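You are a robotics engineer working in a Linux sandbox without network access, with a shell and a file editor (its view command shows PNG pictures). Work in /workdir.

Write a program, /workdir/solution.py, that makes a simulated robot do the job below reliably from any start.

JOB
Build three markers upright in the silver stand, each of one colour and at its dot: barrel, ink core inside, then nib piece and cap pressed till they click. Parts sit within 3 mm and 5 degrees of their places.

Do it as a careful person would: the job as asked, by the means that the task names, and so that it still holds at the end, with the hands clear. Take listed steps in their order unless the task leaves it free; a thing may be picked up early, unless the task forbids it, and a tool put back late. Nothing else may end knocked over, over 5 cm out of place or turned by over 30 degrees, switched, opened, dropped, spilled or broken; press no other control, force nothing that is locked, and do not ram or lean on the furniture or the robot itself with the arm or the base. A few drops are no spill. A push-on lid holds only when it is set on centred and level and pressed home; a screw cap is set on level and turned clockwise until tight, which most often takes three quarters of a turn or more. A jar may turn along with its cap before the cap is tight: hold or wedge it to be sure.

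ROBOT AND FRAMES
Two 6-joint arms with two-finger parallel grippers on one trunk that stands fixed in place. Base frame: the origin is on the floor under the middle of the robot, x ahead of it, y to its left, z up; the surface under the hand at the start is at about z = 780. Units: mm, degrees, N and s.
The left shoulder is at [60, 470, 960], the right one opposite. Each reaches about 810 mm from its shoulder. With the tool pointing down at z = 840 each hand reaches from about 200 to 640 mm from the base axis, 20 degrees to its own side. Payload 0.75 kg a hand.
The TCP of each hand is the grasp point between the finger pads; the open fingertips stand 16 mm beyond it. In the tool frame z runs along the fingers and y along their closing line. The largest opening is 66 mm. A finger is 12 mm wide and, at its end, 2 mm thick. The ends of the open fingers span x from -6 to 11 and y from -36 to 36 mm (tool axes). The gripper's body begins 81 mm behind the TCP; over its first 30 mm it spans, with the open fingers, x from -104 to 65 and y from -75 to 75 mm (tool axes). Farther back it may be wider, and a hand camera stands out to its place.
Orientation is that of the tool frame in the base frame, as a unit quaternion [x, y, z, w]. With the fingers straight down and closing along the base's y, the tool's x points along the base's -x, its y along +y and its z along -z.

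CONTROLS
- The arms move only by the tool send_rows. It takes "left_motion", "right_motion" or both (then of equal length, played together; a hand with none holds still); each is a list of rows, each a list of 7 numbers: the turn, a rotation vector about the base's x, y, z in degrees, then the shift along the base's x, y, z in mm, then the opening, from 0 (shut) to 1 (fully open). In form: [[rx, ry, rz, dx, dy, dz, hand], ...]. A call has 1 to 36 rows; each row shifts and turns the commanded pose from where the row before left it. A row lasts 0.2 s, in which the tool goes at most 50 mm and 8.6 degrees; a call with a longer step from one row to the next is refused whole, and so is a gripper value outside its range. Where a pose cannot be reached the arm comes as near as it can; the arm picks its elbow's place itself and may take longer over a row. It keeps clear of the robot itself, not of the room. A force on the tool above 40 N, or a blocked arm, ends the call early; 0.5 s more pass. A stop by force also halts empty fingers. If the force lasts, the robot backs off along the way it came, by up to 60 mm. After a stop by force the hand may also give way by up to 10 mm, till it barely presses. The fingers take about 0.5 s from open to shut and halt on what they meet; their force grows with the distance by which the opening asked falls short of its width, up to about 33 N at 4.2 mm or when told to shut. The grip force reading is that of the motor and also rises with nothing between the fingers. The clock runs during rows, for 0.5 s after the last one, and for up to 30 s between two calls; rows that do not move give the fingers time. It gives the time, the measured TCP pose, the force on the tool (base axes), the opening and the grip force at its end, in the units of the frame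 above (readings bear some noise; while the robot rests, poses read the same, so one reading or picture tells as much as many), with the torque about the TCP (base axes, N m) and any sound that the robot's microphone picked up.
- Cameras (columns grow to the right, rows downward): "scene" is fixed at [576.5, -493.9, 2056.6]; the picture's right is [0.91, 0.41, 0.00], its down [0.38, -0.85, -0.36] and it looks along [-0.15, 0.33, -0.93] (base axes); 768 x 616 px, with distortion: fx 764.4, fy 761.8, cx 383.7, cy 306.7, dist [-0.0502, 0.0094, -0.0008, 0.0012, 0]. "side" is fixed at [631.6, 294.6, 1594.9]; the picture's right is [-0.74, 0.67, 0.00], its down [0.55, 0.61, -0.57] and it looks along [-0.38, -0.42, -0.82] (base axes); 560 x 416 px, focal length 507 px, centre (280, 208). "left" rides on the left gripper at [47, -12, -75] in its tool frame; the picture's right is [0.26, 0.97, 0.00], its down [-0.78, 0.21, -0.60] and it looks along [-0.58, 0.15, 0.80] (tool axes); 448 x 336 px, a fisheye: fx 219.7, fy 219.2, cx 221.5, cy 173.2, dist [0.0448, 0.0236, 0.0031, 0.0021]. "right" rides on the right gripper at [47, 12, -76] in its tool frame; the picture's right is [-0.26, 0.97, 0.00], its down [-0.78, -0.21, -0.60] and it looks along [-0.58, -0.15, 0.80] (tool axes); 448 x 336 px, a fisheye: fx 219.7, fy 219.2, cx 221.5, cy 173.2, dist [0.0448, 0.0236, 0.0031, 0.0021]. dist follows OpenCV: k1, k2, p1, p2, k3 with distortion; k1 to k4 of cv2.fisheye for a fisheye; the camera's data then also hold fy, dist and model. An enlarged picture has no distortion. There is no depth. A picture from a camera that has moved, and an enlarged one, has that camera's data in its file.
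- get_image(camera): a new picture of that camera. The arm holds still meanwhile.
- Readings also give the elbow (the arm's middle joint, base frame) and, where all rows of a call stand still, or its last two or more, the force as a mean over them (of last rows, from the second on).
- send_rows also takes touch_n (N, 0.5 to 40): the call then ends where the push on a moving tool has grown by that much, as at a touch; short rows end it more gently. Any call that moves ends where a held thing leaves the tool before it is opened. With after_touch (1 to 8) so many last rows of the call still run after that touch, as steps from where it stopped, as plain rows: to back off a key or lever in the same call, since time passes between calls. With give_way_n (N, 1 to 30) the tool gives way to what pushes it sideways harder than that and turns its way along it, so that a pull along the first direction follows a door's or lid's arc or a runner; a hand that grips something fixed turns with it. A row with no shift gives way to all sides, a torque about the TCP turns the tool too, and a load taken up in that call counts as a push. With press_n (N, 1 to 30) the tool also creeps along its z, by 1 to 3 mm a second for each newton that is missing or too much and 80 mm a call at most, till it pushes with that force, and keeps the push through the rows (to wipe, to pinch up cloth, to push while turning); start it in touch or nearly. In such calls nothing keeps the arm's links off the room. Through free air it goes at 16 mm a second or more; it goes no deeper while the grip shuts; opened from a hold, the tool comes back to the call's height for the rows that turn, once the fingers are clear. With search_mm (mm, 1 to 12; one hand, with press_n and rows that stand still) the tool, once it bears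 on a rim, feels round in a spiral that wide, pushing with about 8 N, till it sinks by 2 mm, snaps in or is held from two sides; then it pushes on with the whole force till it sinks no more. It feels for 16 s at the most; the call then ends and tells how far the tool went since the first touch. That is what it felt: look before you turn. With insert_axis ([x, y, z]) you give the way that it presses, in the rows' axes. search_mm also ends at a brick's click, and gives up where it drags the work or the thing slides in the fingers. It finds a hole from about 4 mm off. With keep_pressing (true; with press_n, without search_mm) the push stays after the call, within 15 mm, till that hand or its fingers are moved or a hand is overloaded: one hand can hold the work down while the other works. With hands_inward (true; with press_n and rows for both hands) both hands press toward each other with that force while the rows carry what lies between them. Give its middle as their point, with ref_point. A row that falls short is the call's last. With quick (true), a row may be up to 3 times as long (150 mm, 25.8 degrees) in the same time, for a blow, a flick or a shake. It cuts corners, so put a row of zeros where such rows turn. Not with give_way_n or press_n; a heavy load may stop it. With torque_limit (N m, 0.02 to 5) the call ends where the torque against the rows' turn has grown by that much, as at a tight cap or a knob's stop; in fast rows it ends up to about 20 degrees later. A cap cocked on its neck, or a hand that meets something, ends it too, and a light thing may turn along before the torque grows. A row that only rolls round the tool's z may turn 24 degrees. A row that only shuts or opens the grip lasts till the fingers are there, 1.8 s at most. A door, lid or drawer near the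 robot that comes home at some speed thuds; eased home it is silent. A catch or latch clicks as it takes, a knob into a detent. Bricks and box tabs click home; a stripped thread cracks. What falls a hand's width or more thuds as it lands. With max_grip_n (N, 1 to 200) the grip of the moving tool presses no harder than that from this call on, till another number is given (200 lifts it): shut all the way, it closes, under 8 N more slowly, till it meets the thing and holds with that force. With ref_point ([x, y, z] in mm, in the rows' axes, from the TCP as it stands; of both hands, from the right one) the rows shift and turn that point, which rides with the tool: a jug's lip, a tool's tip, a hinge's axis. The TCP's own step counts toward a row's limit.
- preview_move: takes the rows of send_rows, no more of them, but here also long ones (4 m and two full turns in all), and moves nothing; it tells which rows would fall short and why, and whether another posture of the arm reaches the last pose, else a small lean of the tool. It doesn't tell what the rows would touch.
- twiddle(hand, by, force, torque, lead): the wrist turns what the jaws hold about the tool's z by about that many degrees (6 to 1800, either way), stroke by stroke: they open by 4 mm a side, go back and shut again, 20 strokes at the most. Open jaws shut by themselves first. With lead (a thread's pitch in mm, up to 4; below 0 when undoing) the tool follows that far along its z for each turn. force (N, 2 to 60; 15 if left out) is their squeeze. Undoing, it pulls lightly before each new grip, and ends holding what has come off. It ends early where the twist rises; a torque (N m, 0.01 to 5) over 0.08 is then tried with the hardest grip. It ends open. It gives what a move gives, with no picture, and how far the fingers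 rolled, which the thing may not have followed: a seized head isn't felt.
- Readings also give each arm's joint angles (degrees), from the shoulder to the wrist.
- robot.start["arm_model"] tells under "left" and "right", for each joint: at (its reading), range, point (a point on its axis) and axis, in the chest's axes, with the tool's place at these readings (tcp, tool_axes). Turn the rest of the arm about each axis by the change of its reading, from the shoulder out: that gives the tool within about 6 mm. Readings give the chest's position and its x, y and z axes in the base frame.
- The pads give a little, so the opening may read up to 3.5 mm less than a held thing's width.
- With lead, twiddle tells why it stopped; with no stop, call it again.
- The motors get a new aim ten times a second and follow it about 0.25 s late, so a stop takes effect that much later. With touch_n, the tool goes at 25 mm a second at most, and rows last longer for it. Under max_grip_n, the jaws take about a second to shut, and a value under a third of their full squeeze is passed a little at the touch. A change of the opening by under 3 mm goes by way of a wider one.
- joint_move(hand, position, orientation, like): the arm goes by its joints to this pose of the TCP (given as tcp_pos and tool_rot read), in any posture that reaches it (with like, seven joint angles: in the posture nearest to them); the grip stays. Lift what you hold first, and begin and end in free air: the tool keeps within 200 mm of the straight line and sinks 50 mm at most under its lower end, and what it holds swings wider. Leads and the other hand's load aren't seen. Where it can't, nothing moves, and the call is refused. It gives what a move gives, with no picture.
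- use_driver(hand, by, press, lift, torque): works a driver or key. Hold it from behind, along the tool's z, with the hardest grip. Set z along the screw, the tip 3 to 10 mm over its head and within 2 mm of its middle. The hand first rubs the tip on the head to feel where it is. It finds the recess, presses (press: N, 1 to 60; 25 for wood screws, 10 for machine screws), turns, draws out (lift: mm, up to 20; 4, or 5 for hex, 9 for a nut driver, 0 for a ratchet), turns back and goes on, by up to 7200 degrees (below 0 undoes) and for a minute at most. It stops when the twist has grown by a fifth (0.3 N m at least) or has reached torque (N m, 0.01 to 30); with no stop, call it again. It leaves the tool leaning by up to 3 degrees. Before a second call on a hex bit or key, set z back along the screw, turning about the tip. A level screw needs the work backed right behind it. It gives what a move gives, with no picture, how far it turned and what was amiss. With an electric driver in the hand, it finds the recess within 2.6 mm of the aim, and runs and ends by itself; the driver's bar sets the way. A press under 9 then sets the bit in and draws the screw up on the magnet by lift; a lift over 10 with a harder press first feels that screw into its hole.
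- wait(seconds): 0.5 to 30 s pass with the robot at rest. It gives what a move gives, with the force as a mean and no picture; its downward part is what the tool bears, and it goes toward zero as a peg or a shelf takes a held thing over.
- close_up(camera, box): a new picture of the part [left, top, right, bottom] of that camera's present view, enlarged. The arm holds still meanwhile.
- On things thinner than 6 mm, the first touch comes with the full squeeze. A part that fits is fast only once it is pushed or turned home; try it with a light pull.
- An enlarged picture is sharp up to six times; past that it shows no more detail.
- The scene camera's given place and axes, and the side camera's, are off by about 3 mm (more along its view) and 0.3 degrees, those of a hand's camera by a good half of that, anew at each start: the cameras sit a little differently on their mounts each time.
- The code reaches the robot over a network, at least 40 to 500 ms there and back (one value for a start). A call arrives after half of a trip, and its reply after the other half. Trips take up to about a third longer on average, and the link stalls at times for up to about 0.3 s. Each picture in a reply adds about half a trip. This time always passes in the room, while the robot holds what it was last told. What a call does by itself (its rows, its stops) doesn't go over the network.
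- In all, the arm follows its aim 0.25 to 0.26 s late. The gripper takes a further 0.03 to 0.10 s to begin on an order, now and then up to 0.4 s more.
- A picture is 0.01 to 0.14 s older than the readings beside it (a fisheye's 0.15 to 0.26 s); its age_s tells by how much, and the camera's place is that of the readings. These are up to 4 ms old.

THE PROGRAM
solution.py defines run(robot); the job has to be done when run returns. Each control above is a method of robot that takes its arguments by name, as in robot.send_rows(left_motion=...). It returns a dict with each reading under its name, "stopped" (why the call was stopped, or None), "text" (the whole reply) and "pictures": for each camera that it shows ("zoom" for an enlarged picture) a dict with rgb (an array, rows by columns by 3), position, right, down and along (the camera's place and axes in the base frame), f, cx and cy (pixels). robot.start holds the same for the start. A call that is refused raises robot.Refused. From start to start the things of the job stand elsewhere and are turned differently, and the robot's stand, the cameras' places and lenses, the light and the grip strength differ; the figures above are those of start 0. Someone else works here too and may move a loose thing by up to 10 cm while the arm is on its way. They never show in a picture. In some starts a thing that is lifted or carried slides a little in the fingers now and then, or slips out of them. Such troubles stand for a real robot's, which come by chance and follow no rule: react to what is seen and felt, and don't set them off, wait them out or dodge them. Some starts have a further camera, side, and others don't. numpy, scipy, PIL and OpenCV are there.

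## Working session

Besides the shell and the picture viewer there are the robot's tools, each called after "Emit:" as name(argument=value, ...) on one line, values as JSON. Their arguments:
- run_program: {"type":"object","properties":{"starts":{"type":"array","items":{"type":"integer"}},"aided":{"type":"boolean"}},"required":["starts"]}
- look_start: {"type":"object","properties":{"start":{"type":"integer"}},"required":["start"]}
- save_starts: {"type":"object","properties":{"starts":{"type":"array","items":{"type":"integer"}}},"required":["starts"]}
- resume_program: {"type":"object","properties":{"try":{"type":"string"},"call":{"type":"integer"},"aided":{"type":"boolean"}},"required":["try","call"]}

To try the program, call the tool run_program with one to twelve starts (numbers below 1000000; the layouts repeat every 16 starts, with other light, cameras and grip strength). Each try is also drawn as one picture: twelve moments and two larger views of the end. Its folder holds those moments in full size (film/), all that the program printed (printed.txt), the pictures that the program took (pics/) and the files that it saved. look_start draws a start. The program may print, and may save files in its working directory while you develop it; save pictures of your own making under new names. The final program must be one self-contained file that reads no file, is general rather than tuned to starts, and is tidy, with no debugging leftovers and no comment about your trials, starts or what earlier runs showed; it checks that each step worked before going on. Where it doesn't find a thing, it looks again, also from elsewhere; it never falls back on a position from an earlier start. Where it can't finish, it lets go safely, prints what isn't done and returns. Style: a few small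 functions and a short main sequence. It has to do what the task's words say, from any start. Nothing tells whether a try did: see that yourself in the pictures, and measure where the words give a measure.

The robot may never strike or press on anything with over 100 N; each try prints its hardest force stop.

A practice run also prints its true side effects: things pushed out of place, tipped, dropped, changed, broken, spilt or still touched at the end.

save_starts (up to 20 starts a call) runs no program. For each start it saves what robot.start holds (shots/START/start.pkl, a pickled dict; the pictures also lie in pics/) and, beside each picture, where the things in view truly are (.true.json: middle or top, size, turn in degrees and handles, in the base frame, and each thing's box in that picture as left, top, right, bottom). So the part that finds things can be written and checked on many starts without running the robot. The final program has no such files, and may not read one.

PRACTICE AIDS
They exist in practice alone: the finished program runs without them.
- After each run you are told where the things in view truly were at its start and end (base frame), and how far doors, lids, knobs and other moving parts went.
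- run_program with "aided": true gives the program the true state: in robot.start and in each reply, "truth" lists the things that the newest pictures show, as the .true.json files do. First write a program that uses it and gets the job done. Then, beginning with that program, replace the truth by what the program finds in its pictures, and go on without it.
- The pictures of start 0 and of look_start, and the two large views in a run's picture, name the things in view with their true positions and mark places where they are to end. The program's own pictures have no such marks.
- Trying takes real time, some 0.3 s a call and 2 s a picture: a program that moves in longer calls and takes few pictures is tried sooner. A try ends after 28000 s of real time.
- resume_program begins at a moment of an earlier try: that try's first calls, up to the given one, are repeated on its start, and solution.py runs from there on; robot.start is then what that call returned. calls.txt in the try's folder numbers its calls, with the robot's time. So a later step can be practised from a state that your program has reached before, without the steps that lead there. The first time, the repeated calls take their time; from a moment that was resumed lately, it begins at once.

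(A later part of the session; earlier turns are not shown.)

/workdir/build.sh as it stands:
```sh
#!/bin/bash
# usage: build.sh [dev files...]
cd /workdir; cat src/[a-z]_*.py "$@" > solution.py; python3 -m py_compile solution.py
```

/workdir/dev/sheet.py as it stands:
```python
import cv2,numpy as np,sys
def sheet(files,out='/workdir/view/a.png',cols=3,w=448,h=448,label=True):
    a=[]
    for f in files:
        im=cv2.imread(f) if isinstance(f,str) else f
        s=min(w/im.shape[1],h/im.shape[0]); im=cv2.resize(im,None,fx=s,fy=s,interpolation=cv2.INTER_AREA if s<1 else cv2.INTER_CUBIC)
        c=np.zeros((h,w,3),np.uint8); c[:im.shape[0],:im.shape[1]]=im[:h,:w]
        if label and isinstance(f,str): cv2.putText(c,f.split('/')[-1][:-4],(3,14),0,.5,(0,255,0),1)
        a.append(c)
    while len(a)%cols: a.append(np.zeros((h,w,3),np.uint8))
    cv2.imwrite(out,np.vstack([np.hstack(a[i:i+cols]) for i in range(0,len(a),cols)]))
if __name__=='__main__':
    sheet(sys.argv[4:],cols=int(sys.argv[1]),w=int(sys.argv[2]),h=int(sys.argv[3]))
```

```bash
cd /workdir && cat src/g_handle.py src/h_job.py dev/log.py; cat lg
```

```text
# ---------------------------------------------------------------- handling

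SOFTNESS = np.array([.2, .22, .25, .4, .4, .4])  # degrees by which each joint gives under a N m
SCATTER = np.array([.12, .2, .3, .35, .25, .3])  # degrees by which each joint misses where it is sent


def correction(motions, miss):
    """The step of one or two joints that is likely to leave the least of a level miss."""
    options = []
    for joints in map(list, [*combinations((0, 2, 3, 4, 5), 1), *combinations((0, 2, 3, 4, 5), 2)]):
        effects, step = motions[joints].T, np.zeros(6)
        system = np.vstack([effects, .25 * np.eye(len(joints))])
        step[joints], (left,), *_ = np.linalg.lstsq(system, np.r_[miss, np.zeros(len(joints))], rcond=None)
        options.append((left + .5 * ((effects * SCATTER[joints]) ** 2).sum(), step))
    return min(options, key=lambda option: option[0])[1]


def line_up(arm, point, goal, R, tolerance):
    """Brings a point of the tool just above the goal, so that lowering the shoulder alone would take it there."""
    for attempt in range(30):
        motions, gap = arm.motions(point), goal - arm.place_of(point)
        fall = motions[1] / motions[1, 2]
        miss = (gap - gap[2] * fall)[:2]
        if attempt == 0 or not 2 < -gap[2] < 14 or np.linalg.norm(miss) > 4:
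            arm.move(goal + 7 * fall - R @ point, R, 4)
        elif np.linalg.norm(miss) < tolerance * (1 + attempt / 30):
            return
        else:
            step = correction((motions - motions[:, 2:] * fall)[:, :2], miss)
            height = step @ motions[:, 2] - gap[2]
            if not 3 < height < 13:
                step[1] = (7 - height) / motions[1, 2]
            arm.nudge(step)
    raise Trouble('the hand does not line up')


def lower(arm, point, height):
    """Lowers a point of the tool by the shoulder alone, which leaves the other joints at rest.

    It ends at the height or on something that is in the way, and gives how far it is still above the height.
    """
    rate, leads = -arm.motions(point)[1, 2], arm.leads(arm.q)
    start, end = arm.q + leads.mean(0), arm.q + leads.mean(0)
    left = arm.place_of(point)[2] - height
    start[1] = arm.q[1] + leads[0, 1] - .3
    end[1] = arm.q[1] + leads[0, 1] + left / rate
    arm.play([*np.linspace(start, end, int(left / 2.5) + 2), end, end], rest=0)
    return arm.place_of(point)[2] - height


def press(arm, line, R):
    """Presses the held part down on a vertical line, harder step by step, till it clicks; then eases off."""
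    lead = arm.leads(arm.q)[0, 1] - (arm.aim - arm.q)[1]
    for _ in range(10):
        foot = np.r_[line[:2], arm.load().foot[2]]
        astray = arm.joints(foot - R @ arm.held.foot, R) - arm.q
        levers = -np.degrees(arm.motions(arm.held.foot)[:, 2]) / 1000
        step = 4 * levers * SOFTNESS + .5 * astray + np.eye(6)[1] * lead
        arm.play([arm.aim + step / 2, arm.aim + step])
        lead = 0
        if arm.clicks > 0 or arm.push > 28:
            break
    arm.follow([arm.q], free=False)


def hover(arm, pose, height):
    """The pose, raised so that the lowest point of the hand and of what it holds is at the height."""
    p, R = pose
    return p + (height - arm.lowest(p, R)) * UP, R


def hold_for(bench, arm, held, part, but):
    """The hand's pose and opening for having a part, lying in it as held, at the place of part."""
    hold = best_hold(arm, held, part, bench.blocks(but), bench.ceiling())
    if hold.cost == np.inf:
        raise Trouble(f'there is no room for the hand at the {part}')
    return hold


def release(bench, arm):
    """Opens the fingers a little, lifts them clear of everything and opens them wide."""
    arm.grip(STEPS[arm.held.kind].width + PLAY)
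    arm.held = None
    arm.rise(bench.ceiling() + 5 - arm.lowest(*arm.pose()), 8)
    arm.opening = 66


def pick(bench, plan):
    """Looks at the part once more from just above it, grips it and lifts it."""
    arm, planned, grasp = plan.arm, plan.part, plan.grasp
    width, top = STEPS[planned.kind].width, planned.block()[-1]
    _, p, R, opening = hold_for(bench, arm, grasp, planned, planned)
    bench.clear_way(arm)
    arm.opening = opening
    arm.travel(*hover(arm, (p, R), top + 14), bench.ceiling())
    del bench.loose[planned.kind, planned.colour]
    view = arm.zoom(planned.ends(), 18)
    _, part = slide([view], [planned], grid(1, 10 * X, 10 * Y), bench.floor(planned))
    score, part = settle(bench, view, part)
    if score < .3:
        raise Trouble(f'the {part} is no longer where it was')
    R = swing(planned.axis, part.axis) @ R
    p = part.foot - R @ grasp.foot - (0 if part.upright else 1.5) * UP
    arm.move(*hover(arm, (p, R), top + 4), 6)
    line_up(arm, PAD, p + R @ PAD, R, 1.3)
    for _ in range(3):
        if lower(arm, PAD, (p + R @ PAD)[2]) < 1.2:
            break
    arm.hold(part)
    arm.held = arm.held.placed(arm.held.foot * [1, 0, 1], unit(arm.held.axis * [1, 0, 1]))
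    arm.clicks = 0
    arm.grip(0)
    if not width - 2.5 < arm.gap < 2 * part.radius + .5:
        release(bench, arm)
        raise Trouble(f'the fingers did not get hold of the {part}')
    arm.rise(28)


def limbs(arm, p, R):
    """Points of the hand and the forearm at a pose."""
    elbow, wrist = chain(arm.side, inverse(arm.side, p, R))[3][2:4]
    return np.vstack([p + gripper(arm.opening) @ R.T, np.linspace(elbow, wrist, 12)])


def post_watcher(bench, arm, point, but):
    """Puts the other hand where its camera sees the point from the side of this hand's line of sight."""
    watcher, blocks = bench.other(arm), bench.blocks(but)[3:]
    own = heading(point - arm.place_of(arm.camera.in_tool[0]))
    hand = limbs(arm, *arm.pose())
    swept, body = KDTree(np.vstack([hand + rise * UP for rise in (-70, 0, 70)])), KDTree(arm.place_of(BODY))

    def cost(look):
        room = swept.query(limbs(watcher, *look.pose))[0].min()
        clear = body.query(point - np.outer(np.arange(30, 220, 10), look.sight))[0].min()
        return (look.cost + hidden(look, point, blocks) + 10 * np.cos(np.radians(heading(look.sight) - own)) ** 2
                + max(0, 80 - room) + max(0, 30 - clear) + 8 * look.sight[2] ** 2)

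    headings = bearing(watcher, point) + np.arange(-45, 46, 15)
    look = min(looks(watcher, point, headings, (48, 58, 68), bench.ceiling(), 230), key=cost)
    watcher.travel(*look.pose, bench.ceiling())


def close_ups(bench, arm, target):
    """Pictures of the held part's foot and the target's top, by the hand's own camera and by the other one's."""
    load = arm.load()
    points = np.vstack([load.at([0, min(load.length, 55)]), target.at([max(target.length - 30, 27), target.length])])
    own, side = (a.zoom(points, 14) for a in (arm, bench.other(arm)))
    side.blinds, side.parts = side.blinds + own.blinds, own.parts
    return own, side


def see_target(own, side, target, watcher):
    """Fits the marker, or its dot, in both pictures, and shifts the watcher's so that they agree."""
    top, (floor, twists) = target.length, (0, []) if target.kind == 'dot' else (STAND_Z + 1, [2 * X, 2 * Y])
    fits = [target]
    for view, ways in ((own, np.eye(3)), (side, across(unit(target.at(top) - side.place)))):
        _, guess = slide([view], fits[-1:], grid(.7, *9 * ways[:2]), floor)
        fits.append(refine([view], guess, freedom([*3 * ways[:2], (view is own) * 1.5 * UP], twists), top, floor)[1])
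    shift = fits[1].at(top) - fits[2].at(top)
    side.place, watcher.drift = side.place + shift, watcher.drift + shift
    score, target = refine([own, side], fits[1], freedom(np.eye(3), twists), top, floor)
    if score < .25:
        raise Trouble(f'the {target.colour} marker is not where it should be')
    return target


def see_load(views, arm, target, reach):
    """Fits the held part, which may have slid or swivelled between the pads as far as reach says, in the pictures."""
    load, closing = arm.load(), arm.pose()[1][:, 1]
    pivot, sideways = (arm.place_of(PAD) - load.foot) @ load.axis, np.cross(closing, load.axis)
    floor = target.ends()[1, 2] + .5 if load.radius <= target.radius else 0
    for view in views:
        view.parts = [target]
    swivels = [load.turned(twist, pivot) for twist in grid(3, 12 * reach * closing)]
    _, load = slide(views, swivels, grid(1, *reach * np.array([8 * load.axis, 6 * sideways, 2 * closing])), floor)
    return refine(views, load, freedom([2 * load.axis, 2 * sideways, closing], [3 * closing, sideways]), pivot, floor)


def mouth_of(bench, target, kind):
    """The point at which the foot of a part of this kind meets what guides it."""
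    return target.at(STEPS[kind].mouth) + (kind == 'barrel') * bench.axes @ (SPOTS[3] - SPOTS[0])


def approach(bench, arm, target, R):
    """Takes the held part to a little above its target; where the hand won't see that from there, it looks first."""
    top, glance = target.ends()[1], None
    p = bench.holes[target.colour] * [1, 1, 0] + (top[2] + 20) * UP - R @ arm.held.foot
    if not arm.camera.shows(arm.pixels(top, arm.joints(p, R)), 14):
        options = looks(arm, top, bearing(arm, top) + np.arange(-20, 21, 10), (20, 30, 40, 50), bench.ceiling())
        arm.travel(*min(options, key=lambda look: look.cost).pose, bench.ceiling())
        glance = arm.zoom(target.at([max(target.length - 30, 27), target.length]), 20)
    arm.travel(p, R, bench.ceiling())
    return glance


def upright(arm):
    """The nearest orientation of the tool in which the held part stands upright."""
    return swing(arm.load().axis, UP) @ arm.pose()[1]


def enter(bench, arm, target, glance):
    """Brings the held part's foot a little way into its target; gives the mouth if it is in."""
    step, (own, side) = STEPS[arm.held.kind], close_ups(bench, arm, target)
    target = see_target(glance or own, side, target, bench.other(arm))
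    score, load = see_load([own, side], arm, target, 1)
    if score < .25:
        raise Trouble(f'the {load} is not where it should be in the hand')
    arm.hold(load)
    mouth = mouth_of(bench, target, load.kind)
    line_up(arm, arm.held.foot, mouth, upright(arm), step.tolerance)
    if lower(arm, arm.held.foot, mouth[2] - step.entry) < step.entry - 2.5:
        score, load = see_load(close_ups(bench, arm, target), arm, target, .25)
        if score > .25 and np.linalg.norm((load.foot - mouth)[:2]) < 3:
            return mouth
    return None


def seat(arm, mouth):
    """Takes the held part all the way in, and presses it if it is one that clicks; tells whether it is home."""
    goal, R = mouth - STEPS[arm.held.kind].depth * UP, upright(arm)
    arm.move(goal - R @ arm.held.foot, R, 4, free=False)
    if arm.held.kind in CLICKING:
        for _ in range(2):
            if arm.clicks < 1:
                press(arm, goal, R)
        return arm.clicks > 0
    return arm.load().foot[2] < goal[2] + 7


def insert(bench, arm):
    """Puts the held part in its place and lets go."""
    part, target = arm.held, bench.markers[arm.held.colour]
    R = hold_for(bench, arm, part, goal_of(bench, part), target).R
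    for attempt in range(6):
        glance = approach(bench, arm, target, R)
        if attempt == 0:
            post_watcher(bench, arm, mouth_of(bench, target, part.kind), target)
        mouth, R = enter(bench, arm, target, glance), upright(arm)
        if arm.clicks > 0 or mouth is not None and seat(arm, mouth):
            return release(bench, arm)
        arm.rise(target.ends()[1, 2] + 10 - arm.load().foot[2], 4)
    raise Trouble(f'the {part} does not go in')


def confirm(bench, arm, kind, colour):
    """Checks that a part that has been let go of sits in its place, and notes it."""
    marker = bench.markers[colour]
    part = Part(kind, colour, bench.holes[colour] + (SEATS[kind] - HOLE_DEPTH) * UP)
    view = bench.other(arm).zoom(part.at([max(0, part.length - 70), part.length + 15]), 15)
    view.parts = [marker]
    aside = unit(np.cross(UP, part.foot - view.place))
    floor = marker.ends()[1, 2] + 1 if part.radius <= marker.radius else 0
    rises = np.arange(16, 50, 2) if kind == 'core' else np.arange(-3, 25)
    score, seen = slide([view], [part.placed(part.foot + rise * UP) for rise in rises], grid(.7, 5 * aside), floor)
    if score > .4 and (seen.foot[2] > part.foot[2] + 6 or kind in CLICKING and arm.clicks < 1):
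        bench.loose[kind, colour] = seen
        raise Trouble(f'the {part} stands proud')
    if score <= .4 and kind != 'core':
        raise Trouble(f'the {part} is not in its place')
    bench.markers[colour] = part if kind == 'barrel' else marker if kind == 'core' else marker.fitted_with(kind)
    bench.due[colour].remove(kind)


def put_down(bench, arm):
    """Sets the held part down on a free place of the board."""
    place, hold = free_place(bench, arm)
    bench.clear_way(arm)
    arm.travel(hold.p + 14 * UP, hold.R, bench.ceiling())
    for _ in range(2):
        lower(arm, arm.held.foot, place.foot[2] - 3)
    arm.follow([arm.q], free=False)
    release(bench, arm)


# --------------------------------------------------------------------- job

def prepare(bench):
    """Finds the stand, calibrates both arms on it and finds the parts."""
    for arm in bench.arms:
        arm.resync()
    bench.park()
    find_stand(bench)
    for arm in bench.arms:
        calibrate(bench, arm)
    survey(bench, list(product(SHAPES, COLOURS)))


def empty_hands(bench):
    """Sets down whatever a hand still holds, and takes the hands up."""
    for arm in bench.arms:
        arm.resync()
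        if arm.held and (arm.clicks > 0 or arm.gap < STEPS[arm.held.kind].width - 4):
            release(bench, arm)
        elif arm.held:
            put_down(bench, arm)


def fit_one(bench, wanted):
    """Brings the easiest of the wanted parts into its marker, or at least to a better place."""
    if any(key not in bench.loose for key in wanted):
        survey(bench, wanted)
    parts = [bench.loose[key] for key in wanted if key in bench.loose]
    if not parts:
        raise Trouble(f'no {wanted[0][0]} that is due is to be seen')
    plan = plan_next(bench, parts)
    pick(bench, plan)
    if plan.direct:
        insert(bench, plan.arm)
        confirm(bench, plan.arm, plan.part.kind, plan.part.colour)
    else:
        put_down(bench, plan.arm)


def fit_all(bench, kind):
    """Brings the parts of one kind into the markers that are ready for them."""
    for _ in range(8):
        wanted = [(kind, colour) for colour, due in bench.due.items() if due[:1] == [kind]]
        if not wanted:
            return
        try:
            fit_one(bench, wanted)
        except Trouble as trouble:
            print(f'Trying again: {trouble}.')
            empty_hands(bench)


def run(robot):
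    bench = Bench(robot)
    try:
        prepare(bench)
        for kind in SHAPES:
            fit_all(bench, kind)
    except Trouble as trouble:
        print(f'Giving up: {trouble}.')
    with suppress(Trouble):
        bench.park()
    for colour, due in bench.due.items():
        if due:
            print(f'Not done: the {colour} marker lacks its {", ".join(due)}.')


# ---- development logger (not part of the final program)
import pickle,os,time,copy,sys
np.set_printoptions(precision=2, suppress=True, linewidth=200)
_T0=time.time(); _S=dict(calls=0,pics=0,n=0,t=0,rows=0)
def log(*a):
    with open('log.txt','a') as f: print(f"[{_S['calls']+_S['pics']} t{_S['t']:.0f} r{time.time()-_T0:.0f}]",*a,file=f)
def save(name,*o): pickle.dump([{**x.__dict__,"cache":{}} if isinstance(x,View) else x for x in o],open(name+'.pkl','wb'))
def loadview(path):
    o=pickle.load(open(path,'rb')); v=View.__new__(View); v.__dict__.update(o[0]); v.cache={}; return v,*o[1:]
def savepic(name,rgb): cv2.imwrite(name+'.png',rgb[...,::-1])
def ps(p): return None if p is None else f'{p.colour} {p.kind} foot {p.foot} '+(f'lean {np.degrees(p.axis[:2])}' if p.upright else f'mid {p.at(p.length/2)} axis {p.axis}')
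def overlay(v,parts,scale=1.5,floor=0):
    im=cv2.resize(v.rgb,None,fx=scale,fy=scale,interpolation=cv2.INTER_CUBIC)[...,::-1].copy()
    for p in parts:
        P,N,E,S=find_edges(v,p,.5,floor)
        for u,e,s in zip(v.project(P),E,S):
            cv2.circle(im,tuple(np.int32((u+.5)*scale*16-8)),14,(0,255,0) if s>.2 and abs(e)<1 else (0,255,255) if s>.2 else (255,0,255),-1,cv2.LINE_AA,4)
    for b in v.blinds: cv2.polylines(im,[np.int32(cv2.convexHull(np.float32(v.project(b)*scale)))],True,(255,255,0))
    return im
def pack(x):
    if isinstance(x,View): return {'__':'View',**{k:pack(v) for k,v in x.__dict__.items() if k!='cache'},'cache':{}}
    if isinstance(x,Part): return {'__':'Part',**x.__dict__}
    if isinstance(x,dict): return {k:pack(v) for k,v in x.items()}
    if isinstance(x,(list,tuple)): return (list if isinstance(x,list) else tuple)(pack(v) for v in x)
    return x
def unpack(x):
    if isinstance(x,dict) and '__' in x:
        c=globals()[x['__']]; o=c.__new__(c); o.__dict__.update({'blinds':[],'parts':[]} if c is View else {}); o.__dict__.update({k:unpack(v) for k,v in x.items() if k!='__'}); return o
    if isinstance(x,dict): return {k:unpack(v) for k,v in x.items()}
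    if isinstance(x,(list,tuple)): return type(x)(unpack(v) for v in x)
    return x
def keep(name,*o): pickle.dump(pack(o),open(name+'.pkl','wb'))
def fetch(path): return unpack(pickle.load(open(path,'rb')))
def bench_state(b): return dict({k:v for k,v in b.__dict__.items() if k not in('robot','arms')},arms=[{k:(v if k!='sightings' else []) for k,v in a.__dict__.items() if k!='robot'} for a in b.arms])
def bench_from(robot,st):
    b=Bench.__new__(Bench); b.__dict__.update(st); b.robot=robot; b.arms=[]
    for d in st['arms']:
        a=Arm.__new__(Arm); a.__dict__.update(d); a.robot=robot; a.__dict__.setdefault('bias',np.zeros(6)); a.__dict__.setdefault('corners',None); a.__dict__.setdefault('drift',0); a.__dict__.setdefault('clicks',0); b.arms.append(a)
    return b
def tag():
    _S['n']+=1; return '%03d'%_S['n']
class Spy:
    def __init__(s,robot): s._r=robot; s.start=robot.start; s.Refused=robot.Refused
    def __getattr__(s,name):
        f=getattr(s._r,name)
        def call(**k):
            try: r=f(**k)
            except s.Refused as e: log('REFUSED',name,str(e)[:300]); raise
            pic=name in('get_image','close_up'); _S['pics' if pic else 'calls']+=1; _S['t']=r.get('t',_S['t'])
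            if r.get('truth'): _S['truth']={t['name']:t for t in r['truth']}
            if not pic:
                _S['reply']=r
                extra=[l for l in r['text'].split('\n') if l and not l.startswith(('left_','right_','chest','t:')) and 'joints allow' not in l]
                if r['stopped'] or extra: log('   !',name,r['stopped'] or '',*[e[:200] for e in extra])
            return r
        return call
def true_of(p):
    n={'dot':'dot','barrel':'marker barrel','marker':'marker barrel','core':'ink core','nib':'nib piece','cap':'marker cap'}[p.kind]; t=_S.get('truth',{}).get(p.colour+' '+n)
    return f"TRUE {t['centre']} tilt {t.get('tilt')}" if t else ''
def wrap(name,after=None,before=None,owner=None):
    space=owner.__dict__ if owner else globals()
    if name not in space: return
    f=space[name]
    def g(*a,**k):
        c=before(*a,**k) if before else None
        try: r=f(*a,**k)
        except Trouble as e:
            log('TROUBLE in',name,':',e); raise
        if after: after(r,c,*a,**k)
        return r
    setattr(owner,name,g) if owner else space.__setitem__(name,g)
_FITS=[]
def _refine(r,c,views,start,fr,pivot,floor): _FITS.append((r,[copy.copy(v) for v in views],start,fr,pivot,floor))
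wrap('refine',_refine)
def show_fits(label,fits):
    t=tag(); keep(f'f{t}_{label}',fits); views=fits[0][1]
    for (s,p),vs,start,fr,pv,sc in fits: log('   fit',t,label,f'{s:.2f}',ps(p),'moved',p.foot-start.foot,true_of(p))
    ims={}
    for (s,p),vs,start,fr,pv,sc in fits:
        for v in vs:
            o=overlay(v,[p],floor=sc); base=overlay(v,[]); k=id(v.rgb); ims[k]=o if k not in ims else np.where((o!=base).any(2)[...,None],o,ims[k])
    ims=list(ims.values())
    cv2.imwrite(f'o{t}_{label}.jpg',np.hstack(ims))
def _identify(r,c,bench,ov,pixels,colour):
    fits=sorted(_FITS[c:],key=lambda f:-f[0][0]); log('identify',colour,ov.on_plane(pixels.mean(0),800)[:2],len(pixels),'->',ps(r),'| others',[(f[0][1].kind,f[0][1].upright,round(float(f[0][0]),2)) for f in fits[:5]])
    if fits:
        show_fits('id',[f for f in fits if f[0][1] is r][:1] or fits[:1]); keep('id%03d'%_S['n'],fits[0][1][0],pixels,colour)
wrap('identify',_identify,lambda *a:len(_FITS))
def _mosaic(r,c,bench,*a): t=tag(); keep('mos'+t,r,bench_state(bench)); cv2.imwrite(f'mos{t}.jpg',r.rgb[...,::-1]); log('mosaic',t)
wrap('scene_mosaic',_mosaic)
wrap('find_stand',lambda r,c,b:log('stand',b.origin,heading(b.axes[:,0]),b.holes))
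wrap('calibrate',lambda r,c,b,a:log('cal',a.side,a.errors,[round(float(np.std(a.mount(v,a.errors).project(P)-u)),2) for v,P,u in a.sightings],'tips',(a.pixels(a.place_of(CORNERS),a.q)-a.corners).ravel()))
wrap('survey',lambda r,c,b,w:(log('survey done, missing',[k for k in w if k not in b.loose]),keep('state%03d'%(_S['calls']+_S['pics']),bench_state(b))))
def ast(a): return f'{a.side} p {a.pose()[0]} q {a.q} aim-q {a.aim-a.q} gap {a.gap} push {a.push}'
def ncalls(*a,**k): return _S['calls']
wrap('line_up',lambda r,c,a,pt,goal,R,tol:log('   line_up',_S['calls']-c,'calls; off',a.place_of(pt)-goal,'q',a.q),ncalls)
wrap('lower',lambda r,c,a,pt,h,*x:log('   lower',_S['calls']-c,'calls; left %.1f'%r,'at',a.place_of(pt),'push',a.push),ncalls)
wrap('press',lambda r,c,a,line,R:log('   press',_S['calls']-c,'calls; clicked',a.clicks,'off',a.load().foot-line,'push',a.push),ncalls)
def _bp(bench,plan):
    keep('state%03d'%(_S['calls']+_S['pics']),bench_state(bench))
    log('PICK',plan.arm.side,'cost %.1f'%plan.cost,'' if plan.direct else 'MOVE ONLY',ps(plan.part),'grasp tilt %.0f'%np.degrees(np.arctan2(-plan.grasp.axis[0],-plan.grasp.axis[2])),true_of(plan.part))
wrap('pick',lambda r,c,b,p:log('   picked',ast(p.arm)),_bp)
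def _settle(r,c,bench,view,part):
    if sys._getframe(2).f_code.co_name=='find_opening':
        show_fits('end',_FITS[-1:]); d=r[1].foot+grid(.5,*3.3*across(r[1].axis)); log('   end shades',np.percentile(view.sample(view.rgb.max(2),view.project(d)),[8,50,92]),np.median(view.sample(view.rgb.max(2),view.project(r[1].at(np.arange(14,30))))))
    if sys._getframe(2).f_code.co_name=='pick': show_fits('pick',_FITS[-1:])
wrap('settle',_settle)
def _bi(bench,arm): keep('state%03d'%(_S['calls']+_S['pics']),bench_state(bench)); return arm.held
wrap('insert',lambda r,c,b,a:log('DONE',c.colour,c.kind,true_of(c)),_bi)
wrap('post_watcher',lambda r,c,b,a,pt,but:log('   watcher',b.other(a).pose()[0],'sight',unit(pt-b.other(a).place_of(b.other(a).camera.in_tool[0])),'own',unit(pt-a.place_of(a.camera.in_tool[0])),'holder q',a.q))
def _st(f):
    def g(own,side,target,w):
        try: return f(own,side,target,w)
        except Trouble as e: log('TROUBLE',e); show_fits('badtarget',[_FITS[-1]]); raise
        finally: _S['tf']=_FITS[-1]; _S['dz']=w.drift; _S['own']=_FITS[-3][0][1].ends()[1]-target.ends()[1]
    return g
see_target=_st(see_target)
def _sl(r,c,views,arm,target,reach):
    show_fits('m%d'%reach,[_S['tf'],_FITS[-1]] if reach==1 else _FITS[-1:]); p,R=arm.pose(); l=r[1]
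    log(*(('   own sees',_S['own'],'watcher shift',_S['dz']) if reach==1 else ('   check',)),'score %.2f'%r[0],'in-hand change',(l.foot-arm.load().foot)@R,'twist',np.degrees(np.cross(arm.load().axis,l.axis))@R)
wrap('see_load',_sl)
def _slide(r,c,views,guesses,shifts,floor): _S['slide']=(r,views,guesses[0],None,0,floor)
wrap('slide',_slide)
def _confirm(f):
    def g(*a):
        try: f(*a)
        finally: show_fits('ok',[_S['slide']])
    return g
confirm=_confirm(confirm)
wrap('confirm'); wrap('put_down',lambda r,c,b,a:log('put down')); wrap('empty_hands',lambda r,c,b:log('recovered'))
def _play(r,c,a,*x,**k):
    f=sys._getframe(2); names=[f.f_code.co_name,f.f_back.f_code.co_name]
    if 'press' in names or 'seat' in names or 'seat'==f.f_back.f_back.f_code.co_name: log('      step',a.load().foot,'lean',np.degrees(a.load().axis[:2]),'force',np.array(_S['reply'][a.side+'_wrist_force']),'aim-q',a.aim-a.q)
wrap('play',_play,owner=Arm)
wrap('seat',lambda r,c,a,m:log('   seated',r,'off',a.load().foot-m,'push',a.push)); wrap('enter',lambda r,c,*a:log('   entered',r))
_run=globals().get('run')
def run(robot):
    try: _run(Spy(robot))
    finally: log('end'); print(_S['calls'],_S['pics'],round(_S['t']),round(time.time()-_T0))
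def resume(robot,path):
    robot=Spy(robot); b=bench_from(robot,fetch(path)[0])
    for a in b.arms: a.read(robot.start)
    return b
#!/bin/bash
# usage: lg RUN [grep pattern]
d=$(ls -d /workdir/runs/$1* | head -1); grep -E "${2:-.}" $d/log.txt | sed 's/  */ /g; s/\([ [-]\)0\.\([0-9]\)/\1.\2/g; s/\[ /[/g; s/ \]/]/g; s/np\.//g' | cut -c1-${W:-200}
```

```bash
cd /workdir && ./build.sh dev/log.py
```

```text
(no output)
```

Emit:
run_program(starts=[15], aided=true)

```text
start 15: the program ran to its end; ended at 1497 s after 594 calls; force stops 0; side effects: none; picture: runs/037_start15/film.png
truly, at the start (base frame, mm): red marker barrel middle [505.0, 70.0, 841.0], turned -90.0 degrees; red ink core middle [505.0, -322.0, 830.0], turned -90.0 degrees; purple marker barrel middle [505.0, 122.0, 841.0], turned -90.0 degrees; purple ink core middle [505.0, -218.0, 830.0], turned -90.0 degrees; blue marker barrel middle [505.0, 18.0, 841.0], turned -90.0 degrees; blue ink core middle [505.0, -270.0, 830.0], turned -90.0 degrees; red nib piece middle [417.0, 161.0, 790.0], turned 58.0 degrees; red marker cap middle [381.0, -175.0, 808.0], turned -32.0 degrees; purple nib piece middle [434.0, 52.0, 809.0], turned 38.0 degrees; purple marker cap middle [328.0, -267.0, 798.0], turned -97.0 degrees; blue nib piece middle [393.0, 92.0, 809.0], turned 94.0 degrees; blue marker cap middle [391.0, -383.0, 798.0], turned -166.0 degrees; marker stand middle [465.0, -100.0, 808.0], turned -90.0 degrees; marker parts board middle [450.0, -100.0, 796.0], turned -90.0 degrees; light green marker middle [676.0, -196.0, 790.0], turned 157.0 degrees; dark green fine tip cap middle [659.0, 122.0, 787.0], turned 54.0 degrees
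truly, at the end (base frame, mm): red marker barrel middle [473.0, -45.0, 847.0], turned -123.0 degrees; red ink core middle [473.0, -44.0, 848.0], turned -58.0 degrees; purple marker barrel middle [473.0, -100.0, 847.0], turned 8.0 degrees; purple ink core middle [474.0, -100.0, 848.0], turned -81.0 degrees; blue marker barrel middle [473.0, -155.0, 847.0], turned -148.0 degrees; blue ink core middle [473.0, -155.0, 848.0], turned -69.0 degrees; red nib piece middle [473.0, -45.0, 907.0], turned 131.0 degrees; red marker cap middle [381.0, -175.0, 808.0], turned -32.0 degrees; purple nib piece middle [473.0, -100.0, 907.0], turned 28.0 degrees; purple marker cap middle [473.0, -100.0, 919.0], turned -28.0 degrees; blue nib piece middle [473.0, -155.0, 907.0], turned 35.0 degrees; blue marker cap middle [473.0, -155.0, 919.0], turned -107.0 degrees; spray button middle [630.0, 475.0, 892.0], slid to -0.0 (shut 0.0, open 6.0); gift box lid middle [625.0, 640.0, 816.0], turned -84.0 degrees; gift box middle [625.0, 640.0, 800.0], turned -84.0 degrees; stamp cleaner spray middle [630.0, 475.0, 830.0], turned -90.0 degrees
truly, parts that move: spray button slides from 0 (shut) to 6 (open) mm: -0 at the start, -0 to -0 on the way, -0 at the end
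Trying again: the red nib is not in its place.
Trying again: no nib that is due is to be seen.
Trying again: no nib that is due is to be seen.
Trying again: no nib that is due is to be seen.
Trying again: no nib that is due is to be seen.
Trying again: no nib that is due is to be seen.
Trying again: the blue cap is no longer where it was.
Not done: the red marker lacks its nib, cap.
357 237 1497 1795
```

```bash
cd /workdir && W=230 ./lg 037 'cal |identify|end |PICK|TROUBLE|DONE|!| ok |put down|recovered|survey'
```

```text
[22 t62 r69] cal left [-1.05 -1. -1.16 2.7 -1.6 .31 -0. .06 .38 -.21 -.1 0. -10.48 1.4 -.19 1.25 -.7 -2.84 -.03 -.19 -.16] [.14, .15, .13, .15, .09, .11, .12] tips [.11 -.1 -.03 .09]
[39 t125 r141] cal right [.58 .12 1.79 -2.6 2.5 1.51 -0. .01 -.49 -.19 -.14 -0. 2.75 3.68 .55 2.03 -1.18 .36 .11 -.18 .11] [.23, .16, .16, .18, .15, .19, .39] tips [.07 -.25 -.41 -.28]
[48 t142 r167] identify purple [324.13 -267.01] 752 -> purple cap foot [322.38 -267.16 781.49] lean [.09 -.2] | others [('cap', True_, 1.0), ('barrel', True_, .37), ('nib', True_, .37), ('barrel', True_, .36), ('nib', False_, .35)
[50 t147 r171] identify blue [387.81 -383.63] 686 -> blue cap foot [386.3 -382.98 779.83] lean [-.07 .22] | others [('cap', True_, 1.0), ('barrel', True_, .45), ('barrel', True_, .37), ('nib', False_, .29), ('core', True_, .27)]
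[52 t152 r178] identify red [377.69 -172.54] 651 -> red cap foot [377.08 -173.67 789.72] lean [.25 -.32] | others [('cap', True_, .78), ('barrel', True_, .42), ('barrel', True_, .42), ('nib', True_, .37), ('nib', False_, .3)]
[54 t156 r183] identify purple [506.22 -215.07] 521 -> purple core foot [499.24 -218.17 791.87] lean [-.08 .01] | others [('core', True_, 1.0), ('nib', True_, .43), ('cap', False_, .33), ('cap', False_, .32), ('core', False_, .3)]
[56 t159 r187] identify red [506.09 -322.16] 483 -> red core foot [499.38 -321.95 790.68] lean [-.05 0.] | others [('core', True_, 1.0), ('cap', True_, .31), ('nib', True_, .31), ('nib', False_, .28), ('barrel', True_, .23)]
[58 t163 r192] identify blue [506.35 -268.63] 440 -> blue core foot [499.13 -270.16 791.42] lean [-.04 .02] | others [('core', True_, 1.0), ('nib', True_, .36), ('core', False_, .35), ('cap', True_, .33), ('core', False_, .32)]
[61 t175 r201] identify purple [510.39 149.13] 1167 -> purple barrel foot [501.93 122.59 791.77] lean [.13 -.45] | others [('barrel', True_, .97)]
[63 t178 r205] identify red [510.44 94.05] 983 -> red barrel foot [501.59 70.93 791.47] lean [.17 -.51] | others [('barrel', True_, .95), ('core', True_, .28)]
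[65 t182 r209] identify blue [510.88 39.26] 884 -> blue barrel foot [501.64 17.93 791.44] lean [.05 -.39] | others [('barrel', True_, .85), ('core', True_, .21)]
[67 t185 r213] identify blue [388.99 92.78] 379 -> blue nib foot [389.58 92.63 792.08] lean [.34 -.41] | others [('nib', True_, .74), ('nib', False_, .2), ('core', True_, .2), ('nib', False_, .17), ('nib', False_, .17)]
[69 t189 r217] identify purple [430.06 52.06] 349 -> purple nib foot [430.8 52.01 791.53] lean [.21 -.21] | others [('nib', True_, .92), ('nib', False_, .24), ('nib', False_, .21), ('cap', True_, .15), ('nib', False_, .11)]
[71 t193 r221] identify red [412.12 165.29] 278 -> red nib foot [413.7 180.18 785.36] mid [413.45 163.03 792.27] axis [-.01 -.93 .37] | others [('nib', False_, .75), ('nib', False_, .46), ('nib', False_, .45), ('nib', False_, .16)
[71 t193 r221] survey done, missing []
[71 t193 r221] PICK left cost 1.0 red barrel foot [501.59 70.93 791.47] lean [.17 -.51] grasp tilt 38 TRUE [505.0, 70.0, 841.0] tilt 0
[110 t289 r358] DONE red barrel TRUE [473.0, -45.0, 847.0] tilt 0
[111 t289 r360] fit 018 ok .83 red barrel foot [468.23 -44.38 799.] lean [0. 0.] moved [-.52 .49 5.] TRUE [473.0, -45.0, 847.0] tilt 0
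[111 t289 r360] PICK right cost 2.0 blue barrel foot [501.64 17.93 791.44] lean [.05 -.39] grasp tilt 38 TRUE [505.0, 18.0, 841.0] tilt 0
[136 t356 r450] DONE blue barrel TRUE [473.0, -155.0, 847.0] tilt 0
[137 t356 r451] fit 022 ok .81 blue barrel foot [469.56 -154.65 799.] lean [0. 0.] moved [.68 .22 5.] TRUE [473.0, -155.0, 847.0] tilt 0
[137 t356 r452] PICK left cost 4.8 purple barrel foot [501.93 122.59 791.77] lean [.13 -.45] grasp tilt 60 TRUE [505.0, 122.0, 841.0] tilt 0
[176 t456 r598] DONE purple barrel TRUE [473.0, -100.0, 847.0] tilt 0
[177 t456 r600] fit 028 ok .85 purple barrel foot [468.81 -99.88 799.] lean [0. 0.] moved [0. 0. 5.] TRUE [473.0, -100.0, 847.0] tilt 0
[177 t456 r600] PICK right cost .1 blue core foot [499.13 -270.16 791.42] lean [-.04 .02] grasp tilt 15 TRUE [505.0, -270.0, 830.0] tilt 0
[197 t509 r664] DONE blue core TRUE [473.0, -155.0, 848.0] tilt 0
[198 t509 r666] fit 032 ok .03 blue core foot [469.59 -154.84 853.] lean [0. 0.] moved [.71 .04 28.] TRUE [473.0, -155.0, 848.0] tilt 0
[198 t509 r666] PICK right cost .2 purple core foot [499.24 -218.17 791.87] lean [-.08 .01] grasp tilt 15 TRUE [505.0, -218.0, 830.0] tilt 0
[218 t560 r726] DONE purple core TRUE [473.0, -100.0, 848.0] tilt 0
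[219 t560 r728] fit 036 ok .01 purple core foot [467.39 -100.01 827.] lean [0. 0.] moved [-1.42 -.13 2.] TRUE [473.0, -100.0, 848.0] tilt 0
[219 t560 r728] PICK right cost .8 red core foot [499.38 -321.95 790.68] lean [-.05 0.] grasp tilt 30 TRUE [505.0, -322.0, 830.0] tilt 0
[240 t618 r793] DONE red core TRUE [473.0, -44.0, 848.0] tilt 0
[241 t618 r794] fit 040 ok .00 red core foot [468.75 -44.88 825.] lean [0. 0.] moved [0. 0. 0.] TRUE [473.0, -44.0, 848.0] tilt 0
[241 t618 r795] PICK right cost 1.0 purple nib foot [430.8 52.01 791.53] lean [.21 -.21] grasp tilt 30 TRUE [434.0, 52.0, 809.0] tilt 0
[260 t669 r850] ! send_rows heard: snap
[263 t674 r856] DONE purple nib TRUE [473.0, -100.0, 907.0] tilt 0
[264 t674 r857] fit 044 ok .89 purple nib foot [470.22 -100.12 886.] lean [0. 0.] moved [1.41 -.24 2.] TRUE [473.0, -100.0, 907.0] tilt 0
[264 t674 r858] PICK right cost 1.8 blue nib foot [389.58 92.63 792.08] lean [.34 -.41] grasp tilt 30 TRUE [393.0, 92.0, 809.0] tilt 0
[291 t743 r947] ! send_rows heard: snap
[294 t749 r953] DONE blue nib TRUE [473.0, -154.0, 907.0] tilt 0
[295 t749 r955] fit 049 ok .80 blue nib foot [470.24 -154.43 887.] lean [0. 0.] moved [1.36 .44 3.] TRUE [473.0, -154.0, 907.0] tilt 0
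[295 t749 r955] PICK left cost 8.8 red nib foot [413.7 180.18 785.36] mid [413.45 163.03 792.27] axis [-.01 -.93 .37] grasp tilt 60 TRUE [417.0, 162.0, 790.0] tilt 72
[316 t804 r1034] ! send_rows heard: snap
[319 t810 r1043] DONE red nib TRUE [473.0, -45.0, 907.0] tilt 0
[320 t810 r1044] fit 053 ok .15 red nib foot [469.63 -47.59 905.] lean [0. 0.] moved [.88 -2.72 21.] TRUE [473.0, -45.0, 907.0] tilt 0
[320 t810 r1044] TROUBLE in confirm : the red nib is not in its place
[322 t813 r1046] recovered
[340 t868 r1100] identify red [615.12 19.07] 83 -> None | others []
[360 t912 r1149] fit 056 end .43 red cap foot [847.12 439.24 786.6] mid [851.51 422.31 787.32] axis [.25 -.97 .04] moved [-1.59 -.41 .82] TRUE [381.0, -175.0, 808.0] tilt 0
[360 t912 r1149] end shades [91.92 111. 134.] 212.5
[360 t912 r1149] identify red [843.66 424.23] 3869 -> red cap foot [848.7 444.65 785.78] mid [851.27 427.37 786.8] axis [.15 -.99 .06] | others [('cap', False_, .53), ('cap', False_, .52), ('cap', False_, .43), ('nib', True_, .21)
[360 t912 r1149] survey done, missing [('nib', 'red')]
[362 t915 r1151] recovered
[371 t931 r1170] identify red [377.66 -172.5] 654 -> red cap foot [378.44 -171.72 789.56] lean [.19 -.3] | others [('cap', True_, .89), ('nib', True_, .38), ('nib', False_, .24), ('nib', False_, .22), ('nib', False_, .22)]
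[382 t973 r1204] identify red [619.6 19.21] 73 -> None | others []
[402 t1020 r1255] fit 061 end .43 red cap foot [847.92 439.1 786.58] mid [852.01 422.1 787.37] axis [.23 -.97 .05] moved [-1.61 -.79 .95] TRUE [381.0, -175.0, 808.0] tilt 0
[402 t1020 r1255] end shades [88. 109. 131.08] 208.0
[402 t1020 r1255] identify red [843.68 424.22] 3875 -> red cap foot [848.53 444.89 785.63] mid [850.92 427.59 786.77] axis [.14 -.99 .06] | others [('cap', False_, .51), ('cap', False_, .51), ('cap', False_, .43), ('nib', False_, 
[402 t1020 r1255] survey done, missing [('nib', 'red')]
[404 t1022 r1257] recovered
[413 t1038 r1277] identify red [377.67 -172.51] 653 -> red cap foot [378.53 -171.83 789.43] lean [.23 -.33] | others [('cap', True_, .89), ('nib', True_, .38), ('nib', False_, .29), ('cap', False_, .27), ('nib', False_, .24)]
[424 t1081 r1309] identify red [616.13 19.91] 78 -> None | others []
[444 t1127 r1357] fit 066 end .46 red cap foot [845.48 440.24 789.15] mid [850.4 423.51 787.75] axis [.28 -.96 -.08] moved [-1.88 -1.26 1.81] TRUE [381.0, -175.0, 808.0] tilt 0
[444 t1127 r1357] end shades [109. 131. 172.08] 184.0
[444 t1127 r1357] identify red [843.66 424.21] 3871 -> red cap foot [846.36 447.5 787.34] mid [849.78 430.34 787.34] axis [.2 -.98 -0.] | others [('cap', False_, .52), ('cap', False_, .52), ('cap', False_, .46), ('nib', False_, .2
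[444 t1127 r1357] survey done, missing [('nib', 'red')]
[446 t1129 r1358] recovered
[455 t1145 r1378] identify red [377.66 -172.5] 654 -> red cap foot [378.62 -171.54 789.28] lean [.23 -.31] | others [('cap', True_, .89), ('nib', True_, .39), ('nib', False_, .25), ('nib', False_, .23), ('nib', False_, .22)]
[466 t1187 r1409] identify red [616.99 19.52] 61 -> None | others []
[486 t1232 r1465] fit 071 end .46 red cap foot [848.28 439. 786.23] mid [851.33 421.79 786.98] axis [.17 -.98 .04] moved [-.7 -.37 -.4] TRUE [381.0, -175.0, 808.0] tilt 0
[486 t1232 r1465] end shades [95. 114. 139.] 164.0
[486 t1232 r1465] identify red [843.66 424.22] 3872 -> red cap foot [846.98 444.37 786.64] mid [850.24 427.19 787.12] axis [.19 -.98 .03] | others [('cap', False_, .52), ('cap', False_, .51), ('cap', False_, .46), ('nib', False_, 
[486 t1232 r1465] survey done, missing [('nib', 'red')]
[488 t1235 r1467] recovered
[497 t1251 r1491] identify red [377.66 -172.5] 654 -> red cap foot [378.84 -172.26 789.51] lean [.11 -.22] | others [('cap', True_, .89), ('nib', True_, .38), ('nib', False_, .29), ('nib', False_, .21), ('cap', False_, .21)]
[508 t1293 r1529] identify red [614.63 17.94] 83 -> None | others []
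[528 t1338 r1584] fit 076 end .52 red cap foot [849.1 438.05 786.04] mid [852.99 421.02 786.97] axis [.22 -.97 .05] moved [-1.01 -.69 -.34] TRUE [381.0, -175.0, 808.0] tilt 0
[528 t1338 r1584] end shades [93. 113. 133.08] 203.5
[528 t1338 r1584] identify red [843.68 424.22] 3874 -> red cap foot [848.11 444.74 786.38] mid [851.3 427.54 786.88] axis [.18 -.98 .03] | others [('cap', False_, .53), ('cap', False_, .52), ('cap', False_, .51), ('cap', True_, .2
[528 t1338 r1584] survey done, missing [('nib', 'red')]
[530 t1341 r1586] recovered
[530 t1341 r1586] PICK right cost .5 blue cap foot [386.3 -382.98 779.83] lean [-.07 .22] grasp tilt 7 TRUE [391.0, -383.0, 798.0] tilt 0
[533 t1353 r1596] TROUBLE in pick : the blue cap is no longer where it was
[535 t1355 r1598] recovered
[544 t1370 r1622] identify blue [387.81 -383.65] 687 -> blue cap foot [387.78 -382.83 779.98] lean [-.08 .26] | others [('cap', True_, 1.0)]
[544 t1370 r1622] survey done, missing []
[544 t1370 r1622] PICK right cost .4 blue cap foot [387.78 -382.83 779.98] lean [-.08 .26] grasp tilt 7 TRUE [391.0, -383.0, 798.0] tilt 0
[565 t1420 r1690] ! send_rows heard: snap
[568 t1426 r1699] DONE blue cap TRUE [473.0, -155.0, 919.0] tilt 0
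[569 t1426 r1701] fit 084 ok .89 blue cap foot [469.56 -154.66 900.] lean [0. 0.] moved [.68 .22 2.] TRUE [473.0, -155.0, 919.0] tilt 0
[569 t1426 r1701] PICK right cost .8 purple cap foot [322.38 -267.16 781.49] lean [.09 -.2] grasp tilt 15 TRUE [328.0, -267.0, 798.0] tilt 0
[588 t1478 r1774] ! send_rows heard: snap
[591 t1484 r1783] DONE purple cap TRUE [473.0, -100.0, 919.0] tilt 0
[592 t1484 r1785] fit 088 ok 1.00 purple cap foot [470.55 -98.62 899.] lean [0. 0.] moved [1.74 1.25 1.] TRUE [473.0, -100.0, 919.0] tilt 0
```

View /workdir/runs/037_start15/film.png

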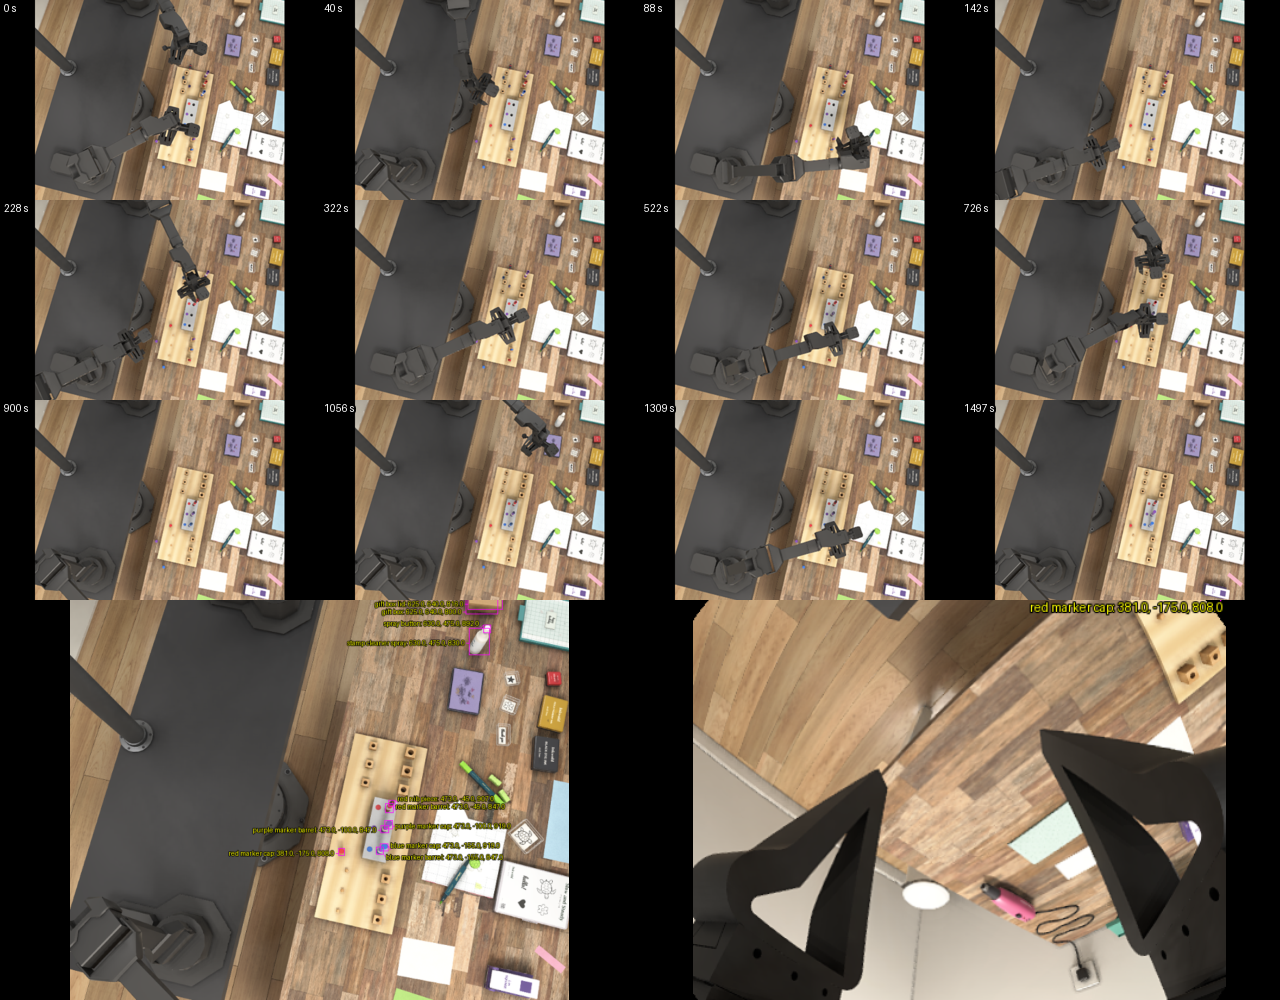

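```bash
cd /workdir && ls runs/037_start15/*.jpg | xargs -n1 basename | tr '\n' ' '; python3 dev/sheet.py 3 448 448 runs/037_start15/o053_ok.jpg runs/037_start15/o049_ok.jpg runs/037_start15/o044_ok.jpg runs/037_start15/o078_pick.jpg runs/037_start15/o081_pick.jpg runs/037_start15/o056_end.jpg; W=260 ./lg 037 | sed -n '/t1341/,/t1355/p'
```

```text
mos001.jpg mos054.jpg mos055.jpg mos058.jpg mos060.jpg mos063.jpg mos065.jpg mos068.jpg mos070.jpg mos073.jpg mos075.jpg mos079.jpg o002_id.jpg o003_id.jpg o004_id.jpg o005_id.jpg o006_id.jpg o007_id.jpg o008_id.jpg o009_id.jpg o010_id.jpg o011_id.jpg o012_id.jpg o013_id.jpg o014_pick.jpg o015_m1.jpg o016_m1.jpg o017_m0.jpg o018_ok.jpg o019_pick.jpg o020_m1.jpg o021_m0.jpg o022_ok.jpg o023_pick.jpg o024_m1.jpg o025_m1.jpg o026_m1.jpg o027_m0.jpg o028_ok.jpg o029_pick.jpg o030_m1.jpg o031_m0.jpg o032_ok.jpg o033_pick.jpg o034_m1.jpg o035_m0.jpg o036_ok.jpg o037_pick.jpg o038_m1.jpg o039_m0.jpg o040_ok.jpg o041_pick.jpg o042_m1.jpg o043_m0.jpg o044_ok.jpg o045_pick.jpg o046_m1.jpg o047_m1.jpg o048_m0.jpg o049_ok.jpg o050_pick.jpg o051_m1.jpg o052_m0.jpg o053_ok.jpg o056_end.jpg o057_id.jpg o059_id.jpg o061_end.jpg o062_id.jpg o064_id.jpg o066_end.jpg o067_id.jpg o069_id.jpg o071_end.jpg o072_id.jpg o074_id.jpg o076_end.jpg o077_id.jpg o078_pick.jpg o080_id.jpg o081_pick.jpg o082_m1.jpg o083_m0.jpg o084_ok.jpg o085_pick.jpg o086_m1.jpg o087_m0.jpg o088_ok.jpg [530 t1341 r1586] recovered
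[530 t1341 r1586] PICK right cost .5 blue cap foot [386.3 -382.98 779.83] lean [-.07 .22] grasp tilt 7 TRUE [391.0, -383.0, 798.0] tilt 0
[533 t1353 r1596] fit 078 pick .30 blue cap foot [384.51 -384.13 779.77] lean [-.08 .29] moved [-2.79 2.85 -.05] TRUE [391.0, -383.0, 798.0] tilt 0
[533 t1353 r1596] TROUBLE in pick : the blue cap is no longer where it was
[535 t1355 r1598] recovered
```

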